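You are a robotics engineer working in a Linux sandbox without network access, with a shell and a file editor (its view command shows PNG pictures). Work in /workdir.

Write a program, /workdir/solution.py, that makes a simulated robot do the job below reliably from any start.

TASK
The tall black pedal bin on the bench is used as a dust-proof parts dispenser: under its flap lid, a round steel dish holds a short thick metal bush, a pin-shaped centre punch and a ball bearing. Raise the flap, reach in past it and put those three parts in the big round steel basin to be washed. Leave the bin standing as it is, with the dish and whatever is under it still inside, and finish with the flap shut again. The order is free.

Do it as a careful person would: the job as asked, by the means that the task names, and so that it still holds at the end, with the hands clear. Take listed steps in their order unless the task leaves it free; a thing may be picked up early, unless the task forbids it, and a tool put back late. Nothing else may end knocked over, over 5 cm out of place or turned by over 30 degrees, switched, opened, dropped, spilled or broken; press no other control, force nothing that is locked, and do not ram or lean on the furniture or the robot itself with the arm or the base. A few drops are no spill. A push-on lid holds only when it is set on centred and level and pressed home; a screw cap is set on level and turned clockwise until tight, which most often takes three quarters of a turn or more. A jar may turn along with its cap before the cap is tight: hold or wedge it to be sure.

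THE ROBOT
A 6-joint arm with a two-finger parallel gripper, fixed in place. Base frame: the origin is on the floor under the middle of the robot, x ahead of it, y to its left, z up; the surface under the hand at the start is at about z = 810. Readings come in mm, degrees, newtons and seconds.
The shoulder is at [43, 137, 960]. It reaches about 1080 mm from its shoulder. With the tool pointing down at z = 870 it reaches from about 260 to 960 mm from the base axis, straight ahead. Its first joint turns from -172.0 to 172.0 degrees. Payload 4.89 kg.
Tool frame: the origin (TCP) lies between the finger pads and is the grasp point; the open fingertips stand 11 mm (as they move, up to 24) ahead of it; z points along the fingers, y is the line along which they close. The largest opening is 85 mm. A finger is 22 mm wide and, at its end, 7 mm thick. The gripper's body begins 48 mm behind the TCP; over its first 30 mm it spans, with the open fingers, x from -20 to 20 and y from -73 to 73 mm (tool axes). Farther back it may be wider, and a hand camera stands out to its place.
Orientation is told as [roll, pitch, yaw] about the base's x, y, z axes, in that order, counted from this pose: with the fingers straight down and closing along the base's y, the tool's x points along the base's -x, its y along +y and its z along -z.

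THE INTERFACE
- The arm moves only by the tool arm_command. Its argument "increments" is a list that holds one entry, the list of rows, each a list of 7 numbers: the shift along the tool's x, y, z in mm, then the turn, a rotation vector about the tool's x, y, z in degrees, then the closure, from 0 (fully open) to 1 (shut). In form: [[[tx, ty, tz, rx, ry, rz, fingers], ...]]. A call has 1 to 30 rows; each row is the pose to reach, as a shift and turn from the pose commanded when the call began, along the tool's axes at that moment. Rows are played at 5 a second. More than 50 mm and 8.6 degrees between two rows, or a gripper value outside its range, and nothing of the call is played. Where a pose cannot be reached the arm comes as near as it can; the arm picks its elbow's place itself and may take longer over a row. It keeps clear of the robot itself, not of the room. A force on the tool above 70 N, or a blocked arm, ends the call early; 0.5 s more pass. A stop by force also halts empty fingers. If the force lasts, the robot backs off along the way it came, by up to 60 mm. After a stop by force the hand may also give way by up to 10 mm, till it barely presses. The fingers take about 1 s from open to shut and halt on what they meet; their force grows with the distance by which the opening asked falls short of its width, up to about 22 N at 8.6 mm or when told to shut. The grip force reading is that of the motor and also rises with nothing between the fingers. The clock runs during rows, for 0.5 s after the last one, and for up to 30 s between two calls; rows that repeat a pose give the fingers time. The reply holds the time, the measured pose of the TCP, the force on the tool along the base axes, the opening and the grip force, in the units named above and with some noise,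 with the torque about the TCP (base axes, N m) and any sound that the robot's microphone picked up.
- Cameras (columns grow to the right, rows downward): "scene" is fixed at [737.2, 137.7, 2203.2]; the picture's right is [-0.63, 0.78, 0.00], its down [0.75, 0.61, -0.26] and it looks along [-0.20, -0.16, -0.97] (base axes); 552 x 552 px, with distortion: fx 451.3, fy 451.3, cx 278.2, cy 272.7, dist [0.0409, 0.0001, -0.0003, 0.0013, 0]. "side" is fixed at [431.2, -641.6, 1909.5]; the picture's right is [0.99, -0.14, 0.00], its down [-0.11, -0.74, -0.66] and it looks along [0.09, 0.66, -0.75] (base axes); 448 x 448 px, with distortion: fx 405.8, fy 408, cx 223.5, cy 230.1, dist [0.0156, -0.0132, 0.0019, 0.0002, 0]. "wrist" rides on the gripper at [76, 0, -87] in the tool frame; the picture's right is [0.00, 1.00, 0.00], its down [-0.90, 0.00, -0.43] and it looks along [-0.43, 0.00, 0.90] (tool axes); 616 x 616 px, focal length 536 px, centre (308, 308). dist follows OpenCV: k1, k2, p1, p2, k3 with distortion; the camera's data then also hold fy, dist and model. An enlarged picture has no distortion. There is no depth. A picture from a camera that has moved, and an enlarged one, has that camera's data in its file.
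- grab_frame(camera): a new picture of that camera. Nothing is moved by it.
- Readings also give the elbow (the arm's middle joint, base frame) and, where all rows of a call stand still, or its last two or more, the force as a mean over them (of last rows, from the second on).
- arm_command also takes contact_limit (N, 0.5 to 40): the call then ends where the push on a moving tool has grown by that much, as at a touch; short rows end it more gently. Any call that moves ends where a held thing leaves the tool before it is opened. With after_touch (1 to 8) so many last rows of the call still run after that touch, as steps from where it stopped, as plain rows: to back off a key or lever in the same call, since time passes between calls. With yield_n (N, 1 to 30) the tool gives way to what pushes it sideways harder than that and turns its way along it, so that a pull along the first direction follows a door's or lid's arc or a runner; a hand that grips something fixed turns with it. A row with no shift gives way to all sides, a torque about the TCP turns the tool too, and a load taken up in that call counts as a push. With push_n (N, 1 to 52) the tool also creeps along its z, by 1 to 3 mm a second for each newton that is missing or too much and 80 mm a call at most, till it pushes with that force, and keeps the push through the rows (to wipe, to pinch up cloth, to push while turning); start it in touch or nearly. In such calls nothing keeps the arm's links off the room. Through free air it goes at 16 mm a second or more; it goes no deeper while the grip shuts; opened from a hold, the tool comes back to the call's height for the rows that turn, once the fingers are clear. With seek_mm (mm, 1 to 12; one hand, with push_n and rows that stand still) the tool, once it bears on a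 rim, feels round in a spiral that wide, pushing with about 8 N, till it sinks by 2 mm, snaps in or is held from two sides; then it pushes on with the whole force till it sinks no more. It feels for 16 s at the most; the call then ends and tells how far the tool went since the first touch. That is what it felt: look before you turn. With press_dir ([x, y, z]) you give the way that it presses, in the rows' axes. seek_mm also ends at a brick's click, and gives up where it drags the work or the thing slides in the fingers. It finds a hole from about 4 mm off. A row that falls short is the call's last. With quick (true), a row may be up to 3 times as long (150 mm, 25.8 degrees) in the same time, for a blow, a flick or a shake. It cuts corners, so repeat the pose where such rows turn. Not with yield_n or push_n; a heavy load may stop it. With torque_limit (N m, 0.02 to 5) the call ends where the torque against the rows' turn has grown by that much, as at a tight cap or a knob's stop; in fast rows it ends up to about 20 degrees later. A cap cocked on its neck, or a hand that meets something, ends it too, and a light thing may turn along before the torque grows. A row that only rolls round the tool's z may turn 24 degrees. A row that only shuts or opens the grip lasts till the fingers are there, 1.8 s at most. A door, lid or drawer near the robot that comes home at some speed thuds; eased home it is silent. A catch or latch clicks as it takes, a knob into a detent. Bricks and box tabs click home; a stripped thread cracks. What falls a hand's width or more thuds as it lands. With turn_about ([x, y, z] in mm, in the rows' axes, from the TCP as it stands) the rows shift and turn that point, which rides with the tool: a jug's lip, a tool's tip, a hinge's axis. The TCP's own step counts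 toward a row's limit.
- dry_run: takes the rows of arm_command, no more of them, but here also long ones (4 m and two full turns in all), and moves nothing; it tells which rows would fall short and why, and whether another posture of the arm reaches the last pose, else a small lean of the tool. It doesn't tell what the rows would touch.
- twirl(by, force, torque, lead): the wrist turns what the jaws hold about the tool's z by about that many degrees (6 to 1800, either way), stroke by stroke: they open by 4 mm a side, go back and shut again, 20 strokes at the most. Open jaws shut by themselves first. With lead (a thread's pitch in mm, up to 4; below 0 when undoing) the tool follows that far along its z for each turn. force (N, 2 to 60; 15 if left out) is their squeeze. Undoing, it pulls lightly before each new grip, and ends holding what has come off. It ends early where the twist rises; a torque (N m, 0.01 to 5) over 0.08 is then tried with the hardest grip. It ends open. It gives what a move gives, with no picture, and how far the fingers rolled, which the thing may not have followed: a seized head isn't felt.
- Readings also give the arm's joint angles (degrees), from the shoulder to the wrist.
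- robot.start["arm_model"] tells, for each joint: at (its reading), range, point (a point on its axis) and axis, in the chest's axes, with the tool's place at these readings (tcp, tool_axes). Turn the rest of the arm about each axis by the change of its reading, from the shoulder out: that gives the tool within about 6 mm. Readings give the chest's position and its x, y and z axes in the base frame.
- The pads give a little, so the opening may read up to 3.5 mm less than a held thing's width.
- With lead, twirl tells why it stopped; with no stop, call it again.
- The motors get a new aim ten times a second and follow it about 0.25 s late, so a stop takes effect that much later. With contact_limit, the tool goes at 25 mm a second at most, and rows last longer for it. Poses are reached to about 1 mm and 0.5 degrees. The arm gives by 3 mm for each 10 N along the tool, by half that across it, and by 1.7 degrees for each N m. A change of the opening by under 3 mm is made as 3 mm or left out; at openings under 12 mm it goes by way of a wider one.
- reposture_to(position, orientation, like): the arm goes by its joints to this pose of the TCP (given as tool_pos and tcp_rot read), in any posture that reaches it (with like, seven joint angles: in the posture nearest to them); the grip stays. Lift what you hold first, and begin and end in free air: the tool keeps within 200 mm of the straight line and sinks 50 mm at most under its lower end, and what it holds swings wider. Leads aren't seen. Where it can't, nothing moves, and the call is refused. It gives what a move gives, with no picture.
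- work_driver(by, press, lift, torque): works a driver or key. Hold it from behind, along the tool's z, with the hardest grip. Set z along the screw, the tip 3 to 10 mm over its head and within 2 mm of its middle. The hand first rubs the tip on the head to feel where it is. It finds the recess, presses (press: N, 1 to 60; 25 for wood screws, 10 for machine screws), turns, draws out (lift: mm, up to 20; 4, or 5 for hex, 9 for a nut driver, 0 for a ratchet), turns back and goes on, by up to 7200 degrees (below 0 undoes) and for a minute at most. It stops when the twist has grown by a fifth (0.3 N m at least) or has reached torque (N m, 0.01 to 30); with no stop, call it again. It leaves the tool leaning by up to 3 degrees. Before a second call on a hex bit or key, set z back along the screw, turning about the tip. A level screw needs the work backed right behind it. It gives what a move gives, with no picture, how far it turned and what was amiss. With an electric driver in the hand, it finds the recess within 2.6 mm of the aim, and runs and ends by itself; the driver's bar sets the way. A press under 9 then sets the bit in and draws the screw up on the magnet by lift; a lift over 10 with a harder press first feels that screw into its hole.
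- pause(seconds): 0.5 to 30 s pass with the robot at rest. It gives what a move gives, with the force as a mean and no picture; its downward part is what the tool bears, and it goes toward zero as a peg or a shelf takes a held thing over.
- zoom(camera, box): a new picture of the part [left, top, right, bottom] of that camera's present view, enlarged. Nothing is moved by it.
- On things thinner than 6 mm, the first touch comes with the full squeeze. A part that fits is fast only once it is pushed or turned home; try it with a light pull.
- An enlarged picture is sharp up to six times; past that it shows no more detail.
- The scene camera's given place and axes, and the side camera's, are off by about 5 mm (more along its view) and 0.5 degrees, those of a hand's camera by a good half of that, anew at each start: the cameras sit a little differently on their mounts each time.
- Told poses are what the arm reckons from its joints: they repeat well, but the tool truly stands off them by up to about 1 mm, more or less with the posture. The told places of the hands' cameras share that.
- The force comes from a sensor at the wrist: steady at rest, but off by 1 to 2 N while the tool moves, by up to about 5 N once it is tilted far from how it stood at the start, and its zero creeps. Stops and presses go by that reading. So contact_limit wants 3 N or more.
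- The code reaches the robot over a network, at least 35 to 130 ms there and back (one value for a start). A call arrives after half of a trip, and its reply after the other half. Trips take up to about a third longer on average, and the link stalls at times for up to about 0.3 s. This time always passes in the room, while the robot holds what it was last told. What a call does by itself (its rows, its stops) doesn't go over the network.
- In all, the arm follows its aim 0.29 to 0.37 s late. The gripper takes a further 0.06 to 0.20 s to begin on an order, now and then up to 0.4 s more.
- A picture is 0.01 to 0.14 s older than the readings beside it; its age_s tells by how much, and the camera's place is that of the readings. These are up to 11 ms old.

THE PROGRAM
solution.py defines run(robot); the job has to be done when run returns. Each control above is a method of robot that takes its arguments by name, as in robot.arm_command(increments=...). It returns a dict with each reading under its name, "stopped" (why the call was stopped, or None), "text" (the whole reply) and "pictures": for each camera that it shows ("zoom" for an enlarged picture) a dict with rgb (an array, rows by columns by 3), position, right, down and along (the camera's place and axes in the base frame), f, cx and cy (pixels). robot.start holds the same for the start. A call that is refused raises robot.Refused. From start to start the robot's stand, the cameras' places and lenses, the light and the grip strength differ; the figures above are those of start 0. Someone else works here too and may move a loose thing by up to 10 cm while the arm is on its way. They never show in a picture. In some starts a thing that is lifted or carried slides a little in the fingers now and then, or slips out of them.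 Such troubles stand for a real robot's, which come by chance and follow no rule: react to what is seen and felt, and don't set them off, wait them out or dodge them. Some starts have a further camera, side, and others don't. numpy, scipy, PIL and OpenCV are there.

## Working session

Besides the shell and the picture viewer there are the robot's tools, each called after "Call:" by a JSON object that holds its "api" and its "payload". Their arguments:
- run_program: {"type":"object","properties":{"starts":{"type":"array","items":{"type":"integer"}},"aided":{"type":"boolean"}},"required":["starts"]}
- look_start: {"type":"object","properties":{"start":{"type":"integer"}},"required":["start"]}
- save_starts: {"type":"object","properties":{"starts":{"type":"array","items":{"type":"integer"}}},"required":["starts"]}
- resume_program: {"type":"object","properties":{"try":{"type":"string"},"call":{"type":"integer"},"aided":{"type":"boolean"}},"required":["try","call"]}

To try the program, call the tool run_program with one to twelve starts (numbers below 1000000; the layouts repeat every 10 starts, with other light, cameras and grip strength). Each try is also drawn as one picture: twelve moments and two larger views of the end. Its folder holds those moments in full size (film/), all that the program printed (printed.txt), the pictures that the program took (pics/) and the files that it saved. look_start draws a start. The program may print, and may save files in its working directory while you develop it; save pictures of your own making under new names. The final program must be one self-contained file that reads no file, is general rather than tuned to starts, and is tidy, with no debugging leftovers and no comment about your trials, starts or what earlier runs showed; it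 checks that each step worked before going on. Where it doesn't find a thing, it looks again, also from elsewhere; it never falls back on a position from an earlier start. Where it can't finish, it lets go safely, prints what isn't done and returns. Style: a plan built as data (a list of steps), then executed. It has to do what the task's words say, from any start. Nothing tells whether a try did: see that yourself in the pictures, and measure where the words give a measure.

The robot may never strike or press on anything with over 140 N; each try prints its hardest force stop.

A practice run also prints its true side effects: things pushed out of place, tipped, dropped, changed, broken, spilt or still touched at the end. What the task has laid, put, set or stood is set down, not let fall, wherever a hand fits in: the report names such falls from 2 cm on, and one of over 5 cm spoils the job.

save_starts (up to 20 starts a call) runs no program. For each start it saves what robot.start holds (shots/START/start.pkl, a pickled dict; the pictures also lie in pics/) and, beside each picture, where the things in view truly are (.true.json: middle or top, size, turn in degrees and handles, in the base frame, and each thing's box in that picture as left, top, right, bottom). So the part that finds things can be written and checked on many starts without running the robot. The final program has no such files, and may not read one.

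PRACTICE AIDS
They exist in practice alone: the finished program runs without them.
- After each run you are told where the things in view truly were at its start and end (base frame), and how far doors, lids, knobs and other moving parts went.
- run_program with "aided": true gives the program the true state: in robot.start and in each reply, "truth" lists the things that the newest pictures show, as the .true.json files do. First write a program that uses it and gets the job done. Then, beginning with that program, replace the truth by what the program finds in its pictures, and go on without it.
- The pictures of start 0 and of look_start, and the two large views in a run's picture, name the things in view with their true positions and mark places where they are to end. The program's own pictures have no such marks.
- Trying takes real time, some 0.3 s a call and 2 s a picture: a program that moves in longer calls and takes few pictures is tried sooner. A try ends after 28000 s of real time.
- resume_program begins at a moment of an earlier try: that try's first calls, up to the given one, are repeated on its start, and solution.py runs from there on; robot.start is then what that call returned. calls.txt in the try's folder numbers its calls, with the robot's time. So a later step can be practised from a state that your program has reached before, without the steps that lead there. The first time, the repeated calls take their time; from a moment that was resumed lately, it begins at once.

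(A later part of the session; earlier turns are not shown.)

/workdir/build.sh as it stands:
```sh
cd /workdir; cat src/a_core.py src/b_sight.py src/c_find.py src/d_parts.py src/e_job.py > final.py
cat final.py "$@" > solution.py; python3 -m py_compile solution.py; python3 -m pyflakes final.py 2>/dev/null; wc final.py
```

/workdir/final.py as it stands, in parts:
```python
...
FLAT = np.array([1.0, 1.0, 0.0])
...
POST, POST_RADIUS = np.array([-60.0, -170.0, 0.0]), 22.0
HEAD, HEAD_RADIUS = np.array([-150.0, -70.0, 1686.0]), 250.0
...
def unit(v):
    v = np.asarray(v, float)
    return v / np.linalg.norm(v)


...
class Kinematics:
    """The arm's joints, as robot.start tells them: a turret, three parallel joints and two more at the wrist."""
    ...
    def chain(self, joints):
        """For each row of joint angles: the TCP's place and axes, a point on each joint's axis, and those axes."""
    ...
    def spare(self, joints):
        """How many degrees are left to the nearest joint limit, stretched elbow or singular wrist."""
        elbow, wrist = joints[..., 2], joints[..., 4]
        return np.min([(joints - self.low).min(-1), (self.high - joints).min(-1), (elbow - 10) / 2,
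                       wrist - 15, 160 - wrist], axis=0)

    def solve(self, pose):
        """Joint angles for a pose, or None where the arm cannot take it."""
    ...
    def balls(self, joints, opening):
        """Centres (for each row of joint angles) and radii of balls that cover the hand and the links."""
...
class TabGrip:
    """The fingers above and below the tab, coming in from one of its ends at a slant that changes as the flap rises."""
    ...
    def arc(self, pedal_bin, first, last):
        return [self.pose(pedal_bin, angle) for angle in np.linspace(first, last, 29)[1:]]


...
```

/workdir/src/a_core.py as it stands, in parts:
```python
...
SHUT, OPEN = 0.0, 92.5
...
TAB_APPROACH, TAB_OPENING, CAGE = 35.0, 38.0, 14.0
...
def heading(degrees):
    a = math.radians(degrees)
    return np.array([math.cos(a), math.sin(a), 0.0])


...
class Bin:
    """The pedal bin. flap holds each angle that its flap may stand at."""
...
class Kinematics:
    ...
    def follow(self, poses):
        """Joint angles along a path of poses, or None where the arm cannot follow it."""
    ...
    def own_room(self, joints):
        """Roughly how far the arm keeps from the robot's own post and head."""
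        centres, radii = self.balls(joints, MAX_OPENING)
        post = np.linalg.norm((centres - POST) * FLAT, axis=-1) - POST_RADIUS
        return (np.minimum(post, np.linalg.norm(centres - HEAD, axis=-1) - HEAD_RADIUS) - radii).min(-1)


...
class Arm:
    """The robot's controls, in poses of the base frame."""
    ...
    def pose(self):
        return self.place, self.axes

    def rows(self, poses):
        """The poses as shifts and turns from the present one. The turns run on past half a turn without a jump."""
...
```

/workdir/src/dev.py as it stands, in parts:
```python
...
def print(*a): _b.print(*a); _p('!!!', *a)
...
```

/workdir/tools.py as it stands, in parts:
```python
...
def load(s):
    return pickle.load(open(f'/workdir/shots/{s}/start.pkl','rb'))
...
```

```bash
cd /workdir; cut -c1-220 runs/013_start25/trace.txt; cat runs/013_start25/calls.txt | sed -n 18,45p; ls runs/013_start25
```

```text
travel 8.6 [687.9, 193.1, 1260.2] F [-0.1, 0.0, 0.0] w 85.1 [5, 26, 40, 66, 90, -10] None 
    find_basin Basin(floor=array([789.7, 213.1, 857.8]), axes=array([[ 0.9, -0.3, -0.2],       [ 0.3,  1. ,  0. ],       [ 0.2, -0. ,  1. ]])) 4.0s
travel 19.8 [406.1, -377.6, 1360.1] F [-0.6, 0.9, 0.5] w 85.1 [-73, 15, 39, 39, 69, 54] None 
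    find_flap [ 428.7 -360.6 1164.8] 0.2s
travel 26.4 [448.6, -337.3, 1364.0] F [-0.9, 0.3, -0.9] w 85.1 [-44, 9, 51, 62, 115, -95] None 
    find_flap [ 430.3 -357.3 1164.7] 0.2s
    calibrate (array([ 429.5, -358.9, 1164.7]), array([0., 0., 0.])) 0.1s
    find_front [-0.  1.  0.] 0.0s
choose_tab_grip 26.4 [448.6, -337.3, 1364.0] F [-0.9, 0.3, -0.9] w 85.1 [-44, 9, 51, 62, 115, -95] None TabGrip(side=1, slants=(25, 46))
fingers 28.7 [448.9, -337.4, 1363.9] F [-0.7, -0.4, -1.4] w 37.6 [-44, 9, 51, 62, 115, -95] None 
travel 34.4 [387.1, -171.8, 1164.9] F [-5.7, 7.2, 5.0] w 37.6 [-24, -6, 150, 234, 131, -90] None 
reach_tab 36.5 [401.8, -202.5, 1164.9] F [-5.9, 7.6, 5.4] w 37.6 [-30, -4, 148, 234, 125, -90] None 
touch 40.7 [402.0, -202.7, 1146.8] F [-5.5, 6.9, 6.4] w 38.0 [-30, 0, 150, 240, 125, -90] stopped in row 3: the force on the tool  True
feel_tab 40.7 [402.0, -202.7, 1146.8] F [-5.5, 6.9, 6.4] w 38.0 [-30, 0, 150, 240, 125, -90] stopped in row 3: the force on the tool  1161.8
fingers 43.5 [401.3, -202.6, 1161.5] F [-5.4, 7.1, 4.5] w 13.5 [-30, -4, 149, 234, 125, -90] None 
!!! raise the flap: the arm was stopped: out of reach
   SOUND 54.9 heard: thud
fingers 57.1 [386.3, -170.8, 1165.2] F [-5.6, 6.7, 4.9] w 85.1 [-24, -6, 150, 234, 131, -90] None 
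travel 65.2 [410.3, -383.0, 1360.4] F [-1.0, 1.2, 1.2] w 85.1 [-73, 16, 37, 38, 69, 54] None 
    find_flap [ 429.4 -359.  1164.9] 0.5s
travel 72.1 [449.5, -335.1, 1363.9] F [-0.7, -0.2, -1.1] w 85.1 [-44, 9, 50, 61, 115, -95] None 
    find_flap [ 429.2 -358.7 1164.7] 0.6s
    calibrate (array([ 429.3, -358.9, 1164.8]), array([0., 0., 0.])) 0.3s
    find_front [-0.  1.  0.] 0.1s
choose_tab_grip 72.1 [449.5, -335.1, 1363.9] F [-0.7, -0.2, -1.1] w 85.1 [-44, 9, 50, 61, 115, -95] None TabGrip(side=1, slants=(25, 46))
fingers 74.4 [449.6, -335.1, 1364.0] F [-0.7, 0.1, -0.9] w 38.3 [-44, 9, 50, 61, 115, -95] None 
travel 79.7 [386.2, -170.6, 1164.8] F [-5.5, 7.0, 4.9] w 38.3 [-24, -6, 150, 234, 131, -90] None 
reach_tab 81.8 [401.7, -204.1, 1164.8] F [-6.1, 7.7, 4.9] w 38.3 [-31, -4, 148, 235, 124, -90] None 
touch 86.0 [401.6, -203.0, 1146.5] F [-6.0, 6.7, 6.6] w 38.9 [-30, 0, 150, 240, 125, -90] stopped in row 3: the force on the tool  True
feel_tab 86.0 [401.6, -203.0, 1146.5] F [-6.0, 6.7, 6.6] w 38.9 [-30, 0, 150, 240, 125, -90] stopped in row 3: the force on the tool  1161.95
fingers 88.6 [401.4, -202.3, 1162.0] F [-5.8, 7.1, 4.6] w 13.5 [-30, -4, 149, 235, 124, -90] None 
!!! raise the flap: the arm was stopped: out of reach
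!!! back out: the arm was stopped: out of reach
fingers 97.3 [397.3, -429.8, 1433.4] F [-1.8, 5.2, 3.9] w 85.1 [-84, -4, 64, 77, 49, -82] None 
   SOUND 103.3 heard: thud
travel 103.3 [408.6, -382.6, 1360.7] F [-0.4, 1.1, 1.1] w 85.1 [-73, 16, 38, 39, 69, 54] None 
    find_flap [ 429.3 -358.9 1165.1] 0.2s
travel 110.1 [449.7, -334.6, 1364.4] F [-1.1, -0.3, -1.3] w 85.1 [-44, 9, 50, 61, 115, -95] None 
    find_flap [ 429.3 -359.1 1164.5] 0.2s
    calibrate (array([ 429.3, -359. , 1164.8]), array([0., 0., 0.])) 0.1s
    find_front [-0.  1.  0.] 0.1s
choose_tab_grip 110.1 [449.7, -334.6, 1364.4] F [-1.1, -0.3, -1.3] w 85.1 [-44, 9, 50, 61, 115, -95] None TabGrip(side=1, slants=(25, 46))
fingers 112.6 [449.3, -334.9, 1364.1] F [-0.4, -0.3, -1.3] w 38.3 [-44, 9, 50, 61, 115, -95] None 
travel 119.8 [386.2, -171.6, 1164.9] F [-5.7, 6.7, 4.7] w 38.3 [-24, -6, 150, 234, 132, -90] None 
reach_tab 121.9 [401.6, -202.3, 1165.0] F [-6.1, 7.4, 4.7] w 38.3 [-30, -4, 149, 234, 124, -90] None 
touch 126.1 [401.7, -202.3, 1146.7] F [-5.8, 7.0, 6.5] w 38.9 [-30, 0, 150, 240, 124, -90] stopped in row 3: the force on the tool  True
feel_tab 126.1 [401.7, -202.3, 1146.7] F [-5.8, 7.0, 6.5] w 38.9 [-30, 0, 150, 240, 124, -90] stopped in row 3: the force on the tool  1162.15
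fingers 128.7 [401.8, -202.8, 1161.9] F [-5.8, 6.7, 4.7] w 14.5 [-30, -4, 149, 235, 124, -90] None 
!!! raise the flap: the arm was stopped: out of reach
   SOUND 139.7 heard: thud
fingers 141.8 [386.7, -170.6, 1165.7] F [-6.0, 7.1, 4.9] w 84.8 [-24, -6, 150, 233, 131, -90] None 
travel 147.6 [449.5, -334.8, 1361.1] F [-0.3, -0.1, -1.1] w 84.8 [-44, 9, 51, 62, 116, -94] None 
    find_flap [ 429.4 -358.6 1164.6] 0.2s
    find_front [-0.  1.  0.] 0.0s
flap_is_shut 147.6 [449.5, -334.8, 1361.1] F [-0.3, -0.1, -1.1] w 84.8 [-44, 9, 51, 62, 116, -94] None True
!!! Not done: raise the flap; put the bush in the basin; put the ball bearing in the basin; put the centre punch in the basin
18 29.1 s dry_run
19 33.4 s arm_command
20 34.4 s arm_command
21 36.5 s arm_command
22 39.5 s arm_command
23 40.7 s arm_command
24 41.7 s arm_command
25 43.5 s arm_command
26 49.1 s arm_command
27 54.9 s arm_command
28 57.1 s arm_command
29 57.5 s dry_run
30 64.3 s arm_command
31 65.2 s arm_command
32 65.3 s grab_frame
33 65.9 s dry_run
34 72.1 s arm_command
35 72.2 s grab_frame
36 74.4 s arm_command
37 74.7 s dry_run
38 79.7 s arm_command
39 81.8 s arm_command
40 84.8 s arm_command
41 86.0 s arm_command
42 87.0 s arm_command
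43 88.6 s arm_command
44 94.2 s arm_command
45 95.1 s arm_command
calls.txt
film
film.png
pics
printed.txt
solution.py
trace.txt
```

```bash
cd /workdir && for s in 23 24 26 27 28; do echo == $s; grep "^touch\|put_in_basin\|changed_area\|REFUSED\|SOUND\|choose_tab" runs/013_start$s/trace.txt | cut -c1-170; done
```

```text
== 23
choose_tab_grip 27.4 [497.4, -285.1, 1358.5] F [-0.3, 0.8, -0.2] w 85.3 [-36, 10, 50, 62, 116, -94] None TabGrip(side=1, slants=(25, 46))
touch 41.4 [452.3, -153.6, 1146.0] F [-4.1, 2.3, 2.7] w 38.5 [-14, 8, 140, 238, 142, -90] stopped in row 3: the force on the tool  True
touch 127.0 [911.9, 219.1, 907.7] F [0.6, -0.7, 0.4] w 47.6 [6, 55, 46, 110, 91, 13] stopped in row 3: the force on the tool  True
put_in_basin 132.1 [883.8, 220.6, 1077.4] F [-0.1, 0.0, -0.1] w 56.7 [6, 48, 33, 90, 91, 13] None [ 64. -64.  20.]
    changed_area 3238 0.0s
touch 187.3 [898.8, 335.7, 889.5] F [0.1, 0.3, 0.1] w 43.2 [14, 60, 38, 108, 92, -29] stopped in row 3: the force on the tool  True
put_in_basin 192.3 [869.9, 335.6, 1060.2] F [-0.1, 0.2, -0.5] w 52.5 [14, 55, 24, 88, 92, -28] None [84. 52.  7.]
    changed_area 2160 0.0s
touch 245.0 [927.3, 282.9, 897.6] F [-0.1, -0.5, 0.1] w 14.0 [10, 62, 34, 105, 92, -33] stopped in row 3: the force on the tool  True
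put_in_basin 250.1 [898.1, 284.0, 1068.0] F [1.0, -0.3, -0.8] w 23.1 [11, 58, 16, 84, 92, -32] None [93.3 -9.3  7.2]
    changed_area 681 0.0s
touch 287.6 [453.1, -153.6, 1158.4] F [-4.0, 2.6, 2.2] w 14.0 [-14, 6, 140, 235, 141, -90] stopped in row 3: the force on the tool  True
== 24
choose_tab_grip 27.2 [525.5, 48.2, 1355.2] F [0.3, 0.3, 0.3] w 85.2 [2, 3, 58, 61, 116, -89] None TabGrip(side=1, slants=(25, 46))
touch 40.9 [395.1, 105.1, 1145.8] F [-0.1, 1.8, 2.2] w 38.7 [22, -3, 153, 240, 132, -90] stopped in row 3: the force on the tool  True
touch 121.5 [456.3, 691.7, 908.2] F [0.2, -0.1, 0.4] w 47.7 [51, 42, 70, 122, 91, 15] stopped in row 3: the force on the tool  True
put_in_basin 126.7 [435.3, 672.5, 1078.1] F [-0.1, 0.1, -1.0] w 56.7 [51, 33, 59, 101, 92, 15] None [ 64. -64.  20.]
    changed_area 2857 0.0s
touch 180.2 [419.2, 755.5, 896.5] F [0.1, 0.2, -0.3] w 43.2 [56, 48, 60, 118, 92, -5] stopped in row 3: the force on the tool  True
put_in_basin 185.4 [397.5, 736.2, 1064.4] F [-0.3, 0.1, 0.0] w 52.5 [56, 40, 51, 100, 92, -4] None [100.   0.   7.]
    changed_area 2207 0.0s
touch 236.9 [359.1, 770.2, 893.4] F [-0.6, 0.5, 1.0] w 14.1 [60, 47, 62, 119, 93, -26] stopped in row 3: the force on the tool  True
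put_in_basin 242.3 [339.6, 751.1, 1062.7] F [-0.5, 0.2, 0.0] w 23.1 [61, 38, 53, 100, 93, -25] None [81.3 58.7  7.2]
    changed_area 283 0.0s
touch 278.1 [395.3, 104.9, 1158.5] F [-0.2, 1.9, 1.8] w 14.4 [22, -8, 153, 235, 131, -89] stopped in row 3: the force on the tool  True
== 26
choose_tab_grip 26.9 [496.4, -284.5, 1354.4] F [0.7, 0.0, -1.5] w 85.2 [-36, 10, 51, 62, 115, -94] None TabGrip(side=1, slants=(25, 46))
touch 41.8 [451.9, -153.9, 1146.6] F [3.2, 0.1, -0.3] w 38.9 [-14, 7, 141, 238, 140, -90] stopped in row 3: the force on the tool  True
touch 122.8 [909.4, 214.8, 908.4] F [-0.4, 0.2, -0.2] w 47.3 [6, 54, 48, 111, 92, 13] stopped in row 3: the force on the tool  True
put_in_basin 128.2 [881.1, 215.6, 1079.6] F [-0.3, 0.1, -0.3] w 56.9 [6, 48, 34, 91, 91, 13] None [ 60. -68.  20.]
    changed_area 3134 0.0s
touch 186.1 [928.2, 278.9, 897.3] F [-0.1, 0.0, -0.5] w 43.2 [10, 62, 33, 105, 92, -8] stopped in row 3: the force on the tool  True
put_in_basin 191.4 [899.6, 280.6, 1067.7] F [0.2, -0.1, 0.0] w 52.3 [10, 58, 16, 84, 92, -8] None [ 96. -12.   7.]
    changed_area 2265 0.0s
touch 243.9 [902.6, 330.3, 897.0] F [-0.1, 0.1, 1.1] w 13.9 [14, 60, 37, 106, 92, -5] stopped in row 3: the force on the tool  True
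put_in_basin 248.8 [874.8, 331.2, 1063.7] F [0.2, 0.3, -0.3] w 23.3 [14, 56, 22, 87, 93, -4] None [85.  44.   7.2]
    changed_area 219 0.0s
touch 284.6 [451.3, -154.1, 1158.4] F [3.7, -0.1, -0.6] w 14.4 [-15, 6, 140, 236, 140, -90] stopped in row 3: the force on the tool  True
== 27
choose_tab_grip 27.7 [523.0, 44.9, 1360.0] F [0.9, -2.4, -2.6] w 85.2 [2, 3, 57, 60, 116, -90] None TabGrip(side=1, slants=(25, 46))
touch 43.8 [392.8, 104.8, 1146.4] F [-4.4, -0.5, 1.3] w 38.4 [22, -4, 154, 240, 132, -90] stopped in row 3: the force on the tool  True
touch 127.1 [457.2, 709.7, 910.0] F [-1.4, -0.3, 1.1] w 47.6 [52, 44, 66, 119, 92, 16] stopped in row 3: the force on the tool  True
put_in_basin 132.6 [434.5, 689.5, 1081.9] F [-0.2, 0.6, 0.2] w 57.2 [52, 35, 56, 100, 92, 17] None [ 80. -56.  20.]
    changed_area 3644 0.0s
touch 188.5 [355.5, 764.6, 888.9] F [-0.5, 0.7, 0.7] w 43.2 [60, 46, 65, 121, 93, -25] stopped in row 3: the force on the tool  True
put_in_basin 193.7 [334.5, 744.7, 1059.8] F [-0.7, -0.6, -0.2] w 52.4 [61, 37, 55, 101, 93, -25] None [76. 60.  7.]
    changed_area 2081 0.0s
touch 248.4 [419.1, 754.7, 897.8] F [-1.6, -0.5, 1.4] w 14.0 [56, 48, 60, 118, 92, -30] stopped in row 3: the force on the tool  True
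put_in_basin 253.6 [398.4, 735.7, 1069.6] F [-0.4, 0.2, 0.3] w 24.1 [56, 40, 50, 98, 92, -29] None [97.3 -1.3  7.2]
    changed_area 592 0.0s
touch 289.4 [393.0, 105.2, 1158.8] F [-4.2, -1.6, 2.0] w 14.0 [22, -8, 153, 234, 132, -89] stopped in row 3: the force on the tool  True
== 28
choose_tab_grip 28.0 [446.8, -334.7, 1360.1] F [-0.4, 1.0, -0.4] w 85.1 [-44, 9, 52, 62, 116, -95] None TabGrip(side=1, slants=(25, 46))
touch 41.3 [402.6, -205.2, 1145.8] F [-0.6, 0.7, 1.9] w 38.7 [-30, 0, 149, 240, 125, -90] stopped in row 3: the force on the tool  True
touch 126.9 [860.5, 164.4, 907.8] F [-0.3, -0.5, 0.0] w 47.3 [2, 45, 65, 119, 90, 12] stopped in row 3: the force on the tool  True
put_in_basin 131.9 [832.5, 164.2, 1077.9] F [-0.4, -0.5, 0.3] w 56.8 [2, 36, 55, 100, 90, 12] None [ 64. -64.  20.]
    changed_area 2831 0.0s
touch 189.5 [879.8, 239.2, 895.1] F [-0.3, -0.6, -0.4] w 43.1 [8, 51, 55, 115, 91, -8] stopped in row 3: the force on the tool  True
put_in_basin 194.8 [853.1, 239.7, 1064.9] F [0.1, -0.6, 0.5] w 52.4 [8, 43, 45, 97, 91, -7] None [100.   4.   7.]
    changed_area 2246 0.0s
touch 247.8 [849.9, 288.4, 895.1] F [-0.5, -0.7, 0.7] w 14.1 [12, 49, 58, 116, 92, -28] stopped in row 3: the force on the tool  True
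put_in_basin 253.0 [822.4, 289.4, 1062.8] F [0.0, -0.5, 0.3] w 23.1 [12, 41, 49, 99, 92, -28] None [81.3 58.7  7.2]
    changed_area 192 0.0s
REFUSED WAY 21 would fall short: row 15, 16, 17, 18, 19, 20, 21 (row 15: the arm would meet the robot's body; short by 7.0 mm and 1.0 degrees; another posture of the arm 
touch 291.0 [401.8, -205.3, 1158.3] F [-0.8, 0.2, 1.0] w 14.3 [-31, -3, 149, 236, 124, -89] stopped in row 3: the force on the tool  True
```

```bash
cd /workdir && cat > src/probe1.py <<'E'


# DEV
def run(robot):
    import pickle
    print(list(robot.start.keys()))
    arm = Arm(robot); kin = arm.kin
    b = Bin(np.array([429.5, -358.9, 1161.8]), heading(90.5))
    for sl in ((25, 46), (25, 30), (25, 20), (25, 10), (25, 0), (25, 60), (25, 75), (10, 30), (40, 46), (10, 10), (40, 30)):
        g = TabGrip(1, sl)
        poses = [g.pose(b, 0)] + g.arc(b, 0, OPEN + 1) + [g.pose(b, OPEN, TAB_APPROACH)]
        tr = kin.follow(poses)
        t = robot.dry_run(increments=arm.rows(poses))['text']
        print(sl, None if tr is None else kin.own_room(tr)[::2].round().astype(int).tolist(), t[:200])
        if tr is not None: print('    ', np.round(tr[22]).tolist(), np.round(tr[-2]).tolist(), np.round(tr[-1]).tolist())
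E
sh build.sh src/probe1.py
```

```text
 1300  7266 60565 final.py
```

Call:
{"api": "resume_program", "payload": {"try": "013_start25", "call": 25}}

```text
start 25: the program ran to its end; ended at 45 s after 11 calls; force stops 0; side effects: none; picture: runs/014_start25/film.png
truly, at the start (base frame, mm): pedal bin lid middle [430.0, -359.0, 1173.0], turned to -0.0 degrees (shut 0.0, open 94.0); steel basin middle [783.0, 212.0, 904.0], turned -90.0 degrees; parts brush middle [786.0, 132.0, 914.0], turned -106.0 degrees; float bowl middle [725.0, 167.0, 856.0], turned -70.0 degrees; carburettor middle [747.0, 265.0, 892.0], turned 0.0 degrees; choke lever middle [779.0, 288.0, 918.0], turned to -0.0 degrees (shut 0.0, open 60.0)
truly, at the end (base frame, mm): pedal bin lid middle [430.0, -359.0, 1173.0], turned to -0.0 degrees (shut 0.0, open 94.0); steel basin middle [783.0, 212.0, 904.0], turned -90.0 degrees; pedal middle [430.0, -210.0, 849.0], turned to -0.0 degrees (shut 0.0, open 6.0); pedal bin middle [430.0, -360.0, 982.0], turned -180.0 degrees; coil spring middle [637.0, -153.0, 816.0], turned 88.0 degrees; eight millimetre spanner middle [648.0, -205.0, 813.0], turned -98.0 degrees; long fourteen millimetre spanner middle [661.0, -221.0, 819.0], turned 75.0 degrees; short bolt middle [660.0, -255.0, 815.0], turned -168.0 degrees; big socket middle [657.0, -57.0, 830.0], turned -90.0 degrees
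truly, parts that move: pedal bin lid turns from 0 (shut) to 94 (open) degrees: -0 at the start, -0 to -0 on the way, -0 at the end; choke lever turns from 0 (shut) to 60 (open) degrees: -0 at the start, -0 to -0 on the way, -0 at the end; pedal turns from 0 (shut) to 6 (open) degrees: -0 at the start, -0 to -0 on the way, -0 at the end
[-84.0, -9.0, 71.0, 83.0, 50.0, -83.0] [-87.0, 15.0, 38.0, 52.0, 44.0, -86.0] [-90.0, 17.0, 30.0, 44.0, 44.0, -90.0]
(25, 30) None would fall short: row 30 (row 30: joint 3 at its end (1 is at the shoulder); short by 35.0 mm and 1.0 degrees; no clear posture reaches the last pose from here; it does with the tool turned by [-26.0,
(25, 20) None would fall short: row 28, 29, 30 (row 28: joint 3 at its end (1 is at the shoulder); short by 7.0 mm and 1.0 degrees; no clear posture reaches the last pose from here; it does with the tool turned by 
(25, 10) None would fall short: row 27, 28, 29, 30 (row 27: joint 3 at its end (1 is at the shoulder); short by 8.0 mm and 2.0 degrees; no clear posture reaches the last pose from here)
(25, 0) None would fall short: row 26, 27, 28, 29, 30 (row 26: joint 3 at its end (1 is at the shoulder); short by 7.0 mm and 1.0 degrees; no clear posture reaches the last pose from here)
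(25, 60) [48, 53, 101, 137, 115, 97, 82, 56, 31, 17, 12, 9, 12, 23, 40] would fall short: row 22, 23, 24, 25, 26, 27, 28, 29, 30 (row 22: the arm would meet the robot's body; short by 7.0 mm and 2.0 degrees; another posture of the arm reaches the last pose)
     [-89.0, -11.0, 77.0, 83.0, 37.0, -89.0] [-91.0, 9.0, 53.0, 55.0, 30.0, -93.0] [-95.0, 10.0, 47.0, 46.0, 31.0, -100.0]
(25, 75) None would fall short: row 22, 23, 24, 25, 26, 27, 28, 29, 30 (row 22: the arm would meet the robot's body; short by 12.0 mm and 3.0 degrees; another posture of the arm reaches the last pose)
(10, 30) None would fall short: row 30 (row 30: joint 3 at its end (1 is at the shoulder); short by 35.0 mm and 1.0 degrees; no clear posture reaches the last pose from here; it does with the tool turned by [-26.0,
(40, 46) [74, 115, 108, 100, 92, 84, 76, 56, 32, 19, 11, 10, 15, 30, 54] would fall short: row 23, 24, 25, 26, 27, 28, 29, 30 (row 23: the arm would meet the robot's body; short by 10.0 mm and 2.0 degrees; another posture of the arm reaches the last pose)
     [-85.0, -10.0, 72.0, 83.0, 47.0, -84.0] [-87.0, 15.0, 38.0, 52.0, 44.0, -86.0] [-90.0, 17.0, 30.0, 44.0, 44.0, -90.0]
(10, 10) None would fall short: row 27, 28, 29, 30 (row 27: joint 3 at its end (1 is at the shoulder); short by 10.0 mm and 2.0 degrees; no clear posture reaches the last pose from here)
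(40, 30) None would fall short: row 30 (row 30: joint 3 at its end (1 is at the shoulder); short by 35.0 mm and 1.0 degrees; no clear posture reaches the last pose from here; it does with the tool turned by [-26.0,
```

```bash
cd /workdir && cat runs/014_start25/printed.txt | head -4 | cut -c1-900; cat > t22.py <<'E'
from final import *
import tools
np.set_printoptions(precision=0,suppress=True,linewidth=200)
kin=Kinematics(tools.load(2))
for q in ([-84,-9,71,83,50,-83],[-89,-11,77,83,37,-89],[-87.0, 15.0, 38.0, 52.0, 44.0, -86.0]):
    c,r=kin.balls(np.array(q,float),14); c=c[0]
    post=np.linalg.norm((c-POST)*FLAT,axis=-1)-POST_RADIUS-r; head=np.linalg.norm(c-HEAD,axis=-1)-HEAD_RADIUS-r
    print(q,'post',post.argmin(),post.min().round(),c[post.argmin()],'head',head.argmin(),head.min().round(),c[head.argmin()])
    print(np.array(kin.chain(np.array(q,float))[2])[:,0])
print(kin.low,kin.high)
for s in range(20):
    st=tools.load(s); print(s,st['chest position'],st['chest axes'][0],st['tool_pos'],list(st['pictures']))
E
python t22.py; ls runs/013_start25/film
```

```text
['stopped', 'text', 'time_s', 'tool_pos', 'tcp_rot', 'ft_force', 'mean force', 'ft_torque', 'width', 'grip_force', 'joint angles', 'elbow', "joints allow a turn about the tool's z of", 'chest position', 'chest axes', 'pictures', 'arm_model']
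(25, 46) [48, 49, 89, 130, 133, 115, 95, 63, 38, 23, 12, 10, 16, 31, 54] would fall short: row 25, 26, 27, 28, 29, 30 (row 25: the arm would meet the robot's body; short by 15.0 mm and 3.0 degrees; another posture of the arm reaches the last pose)
     [-84.0, -9.0, 71.0, 83.0, 50.0, -83.0] [-87.0, 15.0, 38.0, 52.0, 44.0, -86.0] [-90.0, 17.0, 30.0, 44.0, 44.0, -90.0]
(25, 30) None would fall short: row 30 (row 30: joint 3 at its end (1 is at the shoulder); short by 35.0 mm and 1.0 degrees; no clear posture reaches the last pose from here; it does with the tool turned by [-26.0,
[-84, -9, 71, 83, 50, -83] post 30 72.0 [  86. -179. 1511.] head 29 10.0 [  81. -130. 1485.]
[[  60.    0.  960.]
 [ 197.   14.  960.]
 [  60.   67. 1380.]
 [  96. -277. 1564.]
 [ 223. -264. 1564.]
 [ 299. -378. 1528.]]
[-89, -11, 77, 83, 37, -89] post 30 56.0 [  70. -175. 1491.] head 30 10.0 [  70. -175. 1491.]
[[  60.    0.  960.]
 [ 198.    2.  960.]
 [  66.   81. 1377.]
 [  72. -277. 1537.]
 [ 199. -275. 1537.]
 [ 281. -386. 1508.]]
[-87.0, 15.0, 38.0, 52.0, 44.0, -86.0] post 34 54.0 [  73. -110. 1370.] head 28 57.0 [  80. -243. 1472.]
[[  60.    0.  960.]
 [ 198.    7.  960.]
 [  73. -110. 1370.]
 [  89. -422. 1606.]
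 [ 216. -416. 1606.]
 [ 293. -510. 1535.]]
[-170.  -95.    2.  -66. -170. -175.] [170. 112. 164. 273. 170. 175.]
0 [-0.1, -0.2, 960.1] [1.0, 0.0, 0.0] [508.5, 189.6, 1229.4] ['scene', 'wrist', 'side']
1 [0.1, -0.0, 959.9] [1.0, 0.0, 0.0] [496.0, 17.9, 1229.7] ['scene', 'wrist', 'side']
2 [-0.0, -0.0, 960.0] [1.0, 0.0, 0.0] [511.6, 136.1, 1229.4] ['scene', 'wrist', 'side']
3 [-0.1, 0.0, 960.0] [1.0, 0.0, 0.0] [508.4, 189.8, 1229.8] ['scene', 'wrist', 'side']
4 [0.0, 0.2, 959.9] [1.0, 0.0, 0.0] [495.2, 17.8, 1229.3] ['scene', 'wrist', 'side']
5 [0.1, -0.1, 960.1] [1.0, 0.0, 0.0] [511.5, 136.4, 1229.6] ['scene', 'wrist', 'side']
6 [0.1, 0.2, 959.9] [1.0, 0.0, 0.0] [509.0, 189.5, 1230.1] ['scene', 'wrist', 'side']
7 [0.1, -0.2, 960.1] [1.0, 0.0, 0.0] [495.5, 18.6, 1229.5] ['scene', 'wrist', 'side']
8 [0.1, -0.1, 960.1] [1.0, 0.0, 0.0] [511.5, 136.2, 1229.6] ['scene', 'wrist', 'side']
9 [-0.1, 0.1, 959.9] [1.0, 0.0, 0.0] [495.5, 18.0, 1229.2] ['scene', 'wrist', 'side']
10 [0.1, -0.0, 960.1] [1.0, 0.0, 0.0] [509.1, 189.0, 1229.7] ['scene', 'wrist', 'side']
11 [-0.0, 0.1, 960.1] [1.0, 0.0, 0.0] [496.0, 19.1, 1228.8] ['scene', 'wrist', 'side']
12 [0.1, 0.0, 959.9] [1.0, 0.0, 0.0] [511.2, 136.1, 1229.8] ['scene', 'wrist', 'side']
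13 [-0.0, 0.1, 960.0] [1.0, 0.0, 0.0] [508.8, 189.2, 1229.4] ['scene', 'wrist', 'side']
14 [-0.1, 0.2, 959.9] [1.0, 0.0, 0.0] [495.5, 19.0, 1229.6] ['scene', 'wrist', 'side']
15 [-0.2, -0.0, 959.8] [1.0, 0.0, 0.0] [511.6, 136.1, 1230.0] ['scene', 'wrist', 'side']
16 [0.0, 0.0, 959.9] [1.0, 0.0, 0.0] [508.5, 189.3, 1229.7] ['scene', 'wrist', 'side']
17 [0.1, -0.1, 960.1] [1.0, 0.0, 0.0] [495.3, 18.7, 1229.9] ['scene', 'wrist', 'side']
18 [0.0, 0.2, 960.0] [1.0, 0.0, 0.0] [511.5, 136.0, 1229.5] ['scene', 'wrist', 'side']
19 [0.1, 0.0, 960.0] [1.0, 0.0, 0.0] [495.3, 18.3, 1230.2] ['scene', 'wrist', 'side']
00_0s.png
01_7s.png
02_18s.png
03_33s.png
04_49s.png
05_64s.png
06_72s.png
07_85s.png
08_103s.png
09_118s.png
10_134s.png
11_148s.png
```

View /workdir/runs/013_start25/film.png

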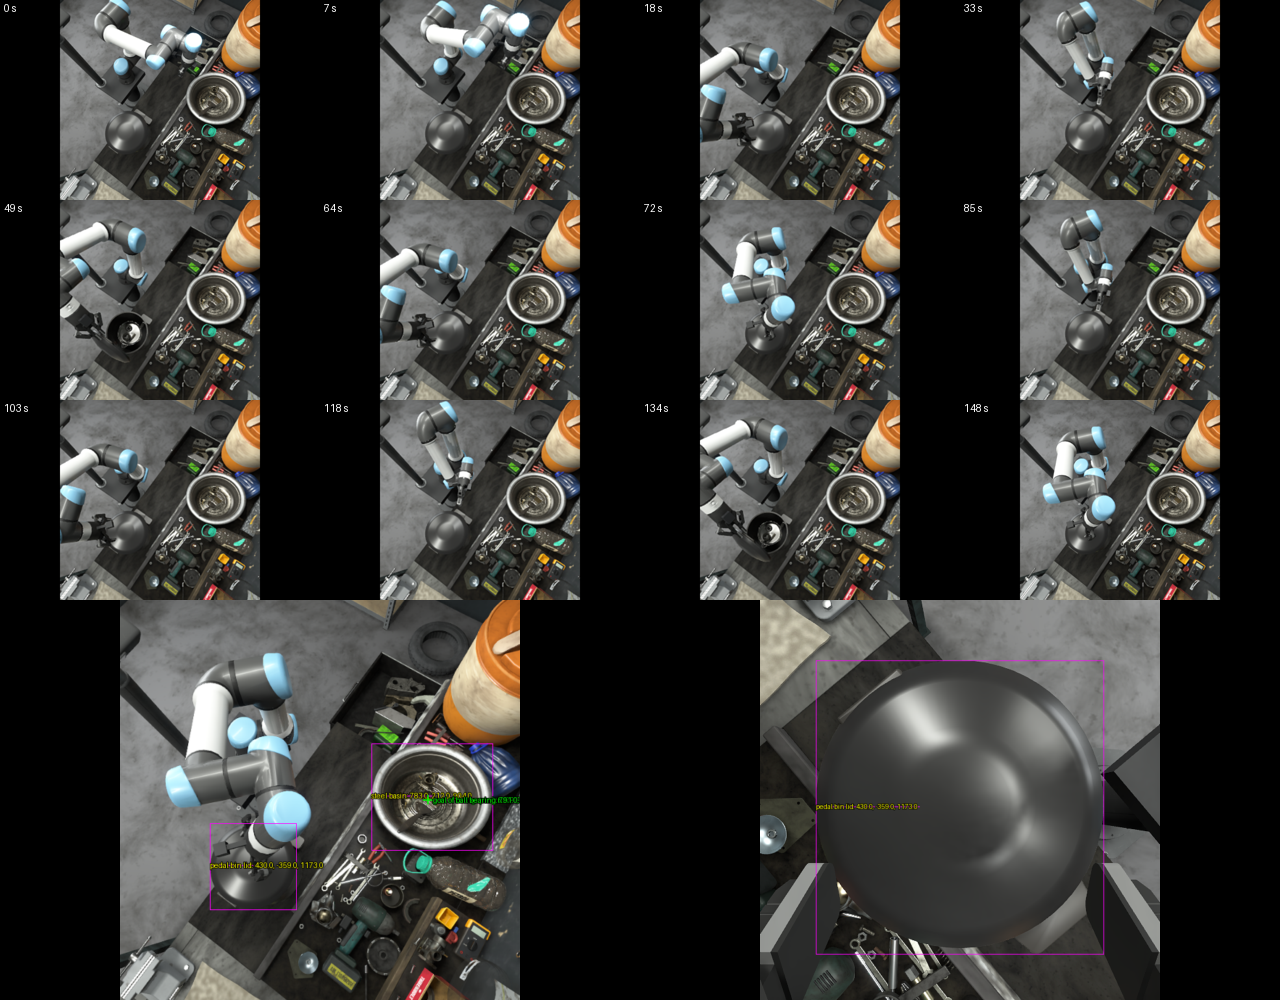

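```bash
cd /workdir && cat > t22.py <<'E'
from final import *
import tools
np.set_printoptions(precision=0,suppress=True,linewidth=220)
kin=Kinematics(tools.load(2))
for c,f in (((430,-360,1161),(0,1,0)),((480,-310,1161),(0,1,0)),((523,15,1161),(-.707,.707,0))):
  b=Bin(np.array(c,float),unit(f)); print(c)
  angs=[(0,35),(0,0),(15,0),(30,0),(45,0),(55,0),(62,0),(70,0),(77,0),(84,0),(89,0),(93.5,0),(92.5,35)]
  print('    ',' '.join('%11s'%(a,) for a in angs))
  for sl in (0,10,20,25,30,35,40,46,55):
    g=TabGrip(1,(sl,sl)); o=[]
    for a,bk in angs:
        q=kin.solve(g.pose(b,a,bk))
        o.append('%11s'%('-' if q is None else '%d/%d'%(kin.own_room(q)[0],kin.spare(q))))
    print('%4d'%sl,' '.join(o))
E
python t22.py; grep -n "HEAD\|head" -i src_old/*.py src/aided.py t*.py | head -20
```

```text
(430, -360, 1161)
         (0, 35)      (0, 0)     (15, 0)     (30, 0)     (45, 0)     (55, 0)     (62, 0)     (70, 0)     (77, 0)     (84, 0)     (89, 0)   (93.5, 0)  (92.5, 35)
   0           -           -        32/4       45/19       51/36       51/32       54/26       67/18       101/8           -           -           -           -
  10        87/2        85/9       36/15       65/31       65/42       47/35       41/29       47/22       67/14           -           -           -           -
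  20       55/17       58/19       56/27      100/44       69/45       42/38       31/32       30/26       41/19       72/10           -           -           -
  25       43/13       49/15       76/25      120/41       71/46       40/39       27/34       23/27       32/21       56/13        69/4           -           -
  30        40/9       45/12      103/23      132/39       72/47       38/40       24/35       18/29       25/23       44/15        63/9           -           -
  35        54/5        50/9      137/21      113/37       73/48       37/42       21/37       14/31       18/25       34/18       56/12        55/5           -
  40       106/2        68/6      112/19       95/35       68/46       33/42       19/38       12/32       14/27       27/20       45/15       51/10        43/4
  46           -        95/3       91/17       81/33       63/35       28/33       18/31        9/30       11/29       22/23       36/18       54/14       43/10
  55           -           -       83/14       71/20       48/20       29/20       16/20       11/20       11/20       18/20       28/19       43/19       27/16
(480, -310, 1161)
         (0, 35)      (0, 0)     (15, 0)     (30, 0)     (45, 0)     (55, 0)     (62, 0)     (70, 0)     (77, 0)     (84, 0)     (89, 0)   (93.5, 0)  (92.5, 35)
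   0           -           -           -       30/14       38/31       46/30       56/24       76/17       115/7           -           -           -           -
  10           -           -        28/5       35/21       46/40       49/34       51/28       58/22       77/14       112/3           -           -           -
  20        95/5       95/11       28/17       51/33       65/43       50/37       42/32       42/26       53/20       77/12        94/3           -           -
  25       77/12       80/19       32/25       63/40       70/45       50/39       40/34       36/28       42/22       62/15        84/9           -           -
  30       60/19       66/20       39/28       80/43       75/46       51/40       38/35       32/30       35/24       50/18       70/13        77/6           -
  35       46/15       54/17       52/26      100/40       81/48       52/42       37/37       28/32       30/26       40/21       56/16       72/11        66/6
  40       38/11       46/14       71/23      124/38       86/49       55/43       38/39       27/33       26/29       34/23       46/19       64/15       51/11
  46        44/7       44/10      103/21      133/35       93/50       57/42       39/38       28/35       24/31       29/26       38/22       52/19       36/16
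  55           -        64/6      117/17      100/32       83/33       64/28       46/26       31/24       26/22       28/21       33/20       42/20       24/19
(523, 15, 1161)
         (0, 35)      (0, 0)     (15, 0)     (30, 0)     (45, 0)     (55, 0)     (62, 0)     (70, 0)     (77, 0)     (84, 0)     (89, 0)   (93.5, 0)  (92.5, 35)
   0           -           -           -       24/17       19/35       20/34       27/29       49/22       85/15       159/3           -           -           -
  10           -        71/2        8/10       41/27       36/44       29/37       28/32       37/25       61/19      108/10           -           -           -
  20        40/9       40/15       31/24       71/41       52/46       33/40       29/35       35/28       47/22       77/15       117/9           -           -
  25       25/11       26/11       54/22       94/39       59/48       36/41       28/36       33/30       45/24       67/18       99/12       146/5           -
  30        14/6        16/8       80/20      115/37       65/49       38/42       30/37       30/31       43/26       60/20       85/14       120/9           -
  35        23/2        18/4      104/18      130/35       70/50       41/43       30/38       29/33       40/27       55/22       74/17      102/12       117/7
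  40           -           -      129/16      132/33       73/40       43/37       32/36       30/34       39/29       52/23       66/19       88/15       96/11
  46           -           -           -      129/24       65/27       46/28       34/28       31/28       37/28       51/26       60/22       76/18       80/14
  55           -           -           -           -       54/12       40/15       37/17       34/18       38/19       50/19       55/20       65/20       67/19
src_old/a_core.py:51:def heading(degrees):
src_old/a_core.py:76:    """How far the fingertips stand ahead of the TCP."""
src_old/a_core.py:189:        ahead, left = heading(turret), heading(turret + 90)
src_old/a_core.py:194:        bend = ((end @ ahead) ** 2 + end[2] ** 2 - self.upper ** 2 - self.fore ** 2) / (2 * self.upper * self.fore)
src_old/a_core.py:198:        shoulder = math.atan2(end @ ahead, end[2]) - math.atan2(self.fore * math.sin(elbow), self.upper + self.fore * bend)
src_old/a_core.py:199:        rest = [shoulder, elbow, shoulder + elbow - math.atan2(pin @ ahead, pin[2]), math.acos(z @ left),
src_old/aided.py:47:        bs = T['steel basin']; n = unit(UP - heading(bs['yaw'] + 90) * math.tan(math.radians(10)))
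src_old/aided.py:87:                d = heading(t['yaw']); q -= d * 9; xs = [d, -d]
src_old/c_things.py:52:    plane = axes_from(normal, heading(0))
src_old/c_things.py:57:            axis = normal if yaw is None else plane @ heading(yaw)
src/aided.py:47:        bs = T['steel basin']; n = unit(UP - heading(bs['yaw'] + 90) * math.tan(math.radians(10)))
src/aided.py:87:                d = heading(t['yaw']); q -= d * 9; xs = [d, -d]
t10.py:5:TILTS=[np.eye(3)]+[turn(heading(a),9) for a in range(0,360,45)]
t10.py:17:    st=load(s); T=truth(s); bs=T['steel basin']; n = unit(UP - heading(bs['yaw'] + 90) * math.tan(math.radians(10)))
t11.py:18:    e=tagged(L,'hover centre punch')[0]; v=View(e['pic'],m); t=e['truth']['centre punch']; d=heading(t['yaw'])
t12.py:14:        if f.part is PUNCH: c=c-13.2*heading(t['yaw']); a=' %.0f°'%((bearing_of(f.axis)-t['yaw']+180)%360-180)
t12.py:28:    bs=e['truth']['steel basin']; n = unit(UP - heading(bs['yaw'] + 90) * math.tan(math.radians(10))); bf=np.array(bs['centre']) - 51 * n
t13.py:9:    bs=e['truth']['steel basin']; n = unit(UP - heading(bs['yaw'] + 90) * math.tan(math.radians(10)))
t14.py:23:    bs=T['steel basin']; n = unit(UP - heading(bs['yaw'] + 90) * math.tan(math.radians(10))); bf=np.array(bs['centre']) - 51 * n; t3=time.time()
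t15.py:12:    bs=T['steel basin']; n = unit(UP - heading(bs['yaw'] + 90) * math.tan(math.radians(10))); bf=np.array(bs['centre']) - 51 * n; t3=time.time()
```

```bash
cd /workdir && cat > src/probe1.py <<'E'


# DEV
def run(robot):
    arm = Arm(robot); kin = arm.kin
    b = Bin(np.array([429.5, -358.9, 1161.8]), heading(90.5))
    for s in (15, 20, 25, 28, 31, 34, 37, 40, 43, 46, 50, 55):
        g = TabGrip(1, (25, 25)); poses = []
        for a in np.linspace(0, 84, 29):
            poses.append(TabGrip(1, (np.interp(a, (0, 45), (25, s)),) * 2).pose(b, a))
        tr = kin.follow(poses)
        t = robot.dry_run(increments=arm.rows(poses))['text']
        print(s, None if tr is None else kin.own_room(tr)[17:].round().astype(int).tolist(), t[:20], t[t.find('('):][:80])
E
sh build.sh src/probe1.py; sed -n 20,30p runs/013_start28/calls.txt; grep -m3 "^fingers" runs/013_start28/trace.txt
```

```text
 1300  7266 60565 final.py
20 35.3 s arm_command
21 37.5 s arm_command
22 40.2 s arm_command
23 41.3 s arm_command
24 42.2 s arm_command
25 43.8 s arm_command
26 50.3 s arm_command
27 51.2 s arm_command
28 52.7 s arm_command
29 53.9 s arm_command
30 55.8 s arm_command
fingers 30.5 [446.7, -334.7, 1360.3] F [-0.1, 0.9, -0.4] w 38.5 [-44, 8, 52, 62, 116, -95] None 
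fingers 43.8 [402.7, -204.4, 1161.1] F [-0.4, 0.7, -0.9] w 13.6 [-30, -3, 149, 236, 124, -90] None 
fingers 52.7 [395.0, -500.4, 1437.8] F [-0.1, -1.6, 0.9] w 38.7 [-87, 14, 40, 54, 44, -86] None 
```

Call:
{"api": "resume_program", "payload": {"try": "013_start25", "call": 25}}

```text
start 25: the program ran to its end; ended at 45 s after 12 calls; force stops 0; side effects: none; picture: runs/015_start25/film.png
truly, at the start (base frame, mm): pedal bin lid middle [430.0, -359.0, 1173.0], turned to -0.0 degrees (shut 0.0, open 94.0); steel basin middle [783.0, 212.0, 904.0], turned -90.0 degrees; parts brush middle [786.0, 132.0, 914.0], turned -106.0 degrees; float bowl middle [725.0, 167.0, 856.0], turned -70.0 degrees; carburettor middle [747.0, 265.0, 892.0], turned 0.0 degrees; choke lever middle [779.0, 288.0, 918.0], turned to -0.0 degrees (shut 0.0, open 60.0)
truly, at the end (base frame, mm): pedal bin lid middle [430.0, -359.0, 1173.0], turned to -0.0 degrees (shut 0.0, open 94.0); steel basin middle [783.0, 212.0, 904.0], turned -90.0 degrees; pedal middle [430.0, -210.0, 849.0], turned to -0.0 degrees (shut 0.0, open 6.0); pedal bin middle [430.0, -360.0, 982.0], turned -180.0 degrees; coil spring middle [637.0, -153.0, 816.0], turned 88.0 degrees; eight millimetre spanner middle [648.0, -205.0, 813.0], turned -98.0 degrees; long fourteen millimetre spanner middle [661.0, -221.0, 819.0], turned 75.0 degrees; short bolt middle [660.0, -255.0, 815.0], turned -168.0 degrees; big socket middle [657.0, -57.0, 830.0], turned -90.0 degrees
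truly, parts that move: pedal bin lid turns from 0 (shut) to 94 (open) degrees: -0 at the start, -0 to -0 on the way, -0 at the end; choke lever turns from 0 (shut) to 60 (open) degrees: -0 at the start, -0 to -0 on the way, -0 at the end; pedal turns from 0 (shut) to 6 (open) degrees: -0 at the start, -0 to -0 on the way, -0 at the end
15 [52, 46, 41, 37, 35, 34, 36, 40, 47, 57, 72, 83] every row is in reac h
20 [51, 44, 37, 33, 30, 29, 29, 31, 36, 44, 56, 73] every row is in reac h
25 [51, 43, 35, 29, 25, 23, 23, 25, 28, 34, 43, 57] every row is in reac h
28 [50, 41, 34, 28, 23, 20, 19, 21, 24, 29, 37, 49] every row is in reac h
31 [49, 40, 32, 26, 21, 18, 16, 17, 20, 25, 32, 42] every row is in reac h
34 [49, 39, 31, 24, 19, 16, 15, 14, 17, 22, 28, 36] every row is in reac h
37 [45, 37, 31, 23, 18, 14, 13, 12, 14, 18, 24, 32] every row is in reac h
40 [42, 33, 27, 23, 17, 13, 11, 11, 12, 15, 21, 28] every row is in reac h
43 [40, 31, 24, 20, 17, 12, 10, 10, 10, 13, 18, 25] would fall short: ro (row 26: the arm would meet the robot's body; short by 7.0 mm and 1.0 degrees; a
46 [38, 29, 22, 18, 16, 12, 9, 9, 10, 11, 16, 22] would fall short: ro (row 25: the arm would meet the robot's body; short by 6.0 mm and 1.0 degrees; a
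50 [38, 28, 21, 16, 14, 13, 10, 9, 10, 11, 14, 20] would fall short: ro (row 25: the arm would meet the robot's body; short by 15.0 mm and 3.0 degrees; 
55 [39, 29, 22, 17, 14, 14, 11, 9, 10, 11, 13, 18] would fall short: ro (row 24: the arm would meet the robot's body; short by 7.0 mm and 2.0 degrees; n
```

Call:
{"api": "resume_program", "payload": {"try": "013_start28", "call": 25}}

```text
start 28: the program ran to its end; ended at 46 s after 12 calls; force stops 0; side effects: none; picture: runs/016_start28/film.png
truly, at the start (base frame, mm): pedal bin lid middle [430.0, -359.0, 1173.0], turned to -0.0 degrees (shut 0.0, open 94.0); steel basin middle [783.0, 212.0, 904.0], turned -90.0 degrees; parts brush middle [786.0, 132.0, 914.0], turned -106.0 degrees; float bowl middle [725.0, 167.0, 856.0], turned -70.0 degrees; carburettor middle [747.0, 265.0, 892.0], turned 0.0 degrees; choke lever middle [779.0, 288.0, 918.0], turned to -0.0 degrees (shut 0.0, open 60.0)
truly, at the end (base frame, mm): pedal bin lid middle [430.0, -359.0, 1173.0], turned to -0.0 degrees (shut 0.0, open 94.0); steel basin middle [783.0, 212.0, 904.0], turned -90.0 degrees; pedal middle [430.0, -210.0, 849.0], turned to -0.0 degrees (shut 0.0, open 6.0); pedal bin middle [430.0, -360.0, 982.0], turned -180.0 degrees; coil spring middle [637.0, -153.0, 816.0], turned 88.0 degrees; eight millimetre spanner middle [648.0, -205.0, 813.0], turned -98.0 degrees; long fourteen millimetre spanner middle [661.0, -221.0, 819.0], turned 75.0 degrees; short bolt middle [660.0, -255.0, 815.0], turned -168.0 degrees; big socket middle [657.0, -57.0, 830.0], turned -90.0 degrees; nine millimetre spanner middle [684.0, -177.0, 813.0], turned 89.0 degrees
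truly, parts that move: pedal bin lid turns from 0 (shut) to 94 (open) degrees: -0 at the start, -0 to -0 on the way, -0 at the end; choke lever turns from 0 (shut) to 60 (open) degrees: -0 at the start, -0 to -0 on the way, -0 at the end; pedal turns from 0 (shut) to 6 (open) degrees: -0 at the start, -0 to -0 on the way, -0 at the end
15 [52, 46, 41, 37, 35, 34, 36, 40, 47, 57, 72, 83] every row is in reac h
20 [51, 44, 37, 33, 30, 29, 29, 31, 36, 44, 56, 73] every row is in reac h
25 [51, 43, 35, 29, 25, 23, 23, 25, 28, 34, 43, 57] every row is in reac h
28 [50, 41, 34, 28, 23, 20, 19, 21, 24, 29, 37, 49] every row is in reac h
31 [49, 40, 32, 26, 21, 18, 16, 17, 20, 25, 32, 42] every row is in reac h
34 [49, 39, 31, 24, 19, 16, 15, 14, 17, 22, 27, 36] every row is in reac h
37 [45, 37, 30, 23, 18, 14, 13, 12, 14, 18, 24, 32] every row is in reac h
40 [42, 33, 27, 23, 17, 13, 11, 11, 12, 15, 21, 28] every row is in reac h
43 [39, 31, 24, 20, 17, 12, 10, 10, 10, 13, 18, 25] would fall short: ro (row 26: the arm would meet the robot's body; short by 13.0 mm and 3.0 degrees; 
46 [38, 29, 22, 18, 16, 12, 9, 9, 10, 11, 16, 22] would fall short: ro (row 25: the arm would meet the robot's body; short by 13.0 mm and 3.0 degrees; 
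50 [38, 28, 21, 16, 14, 13, 9, 8, 10, 11, 14, 20] would fall short: ro (row 24: the arm would meet the robot's body; short by 5.0 mm and 1.0 degrees; n
55 [39, 29, 22, 17, 14, 14, 11, 9, 10, 11, 13, 18] would fall short: ro (row 24: the arm would meet the robot's body; short by 12.0 mm and 2.0 degrees;
```

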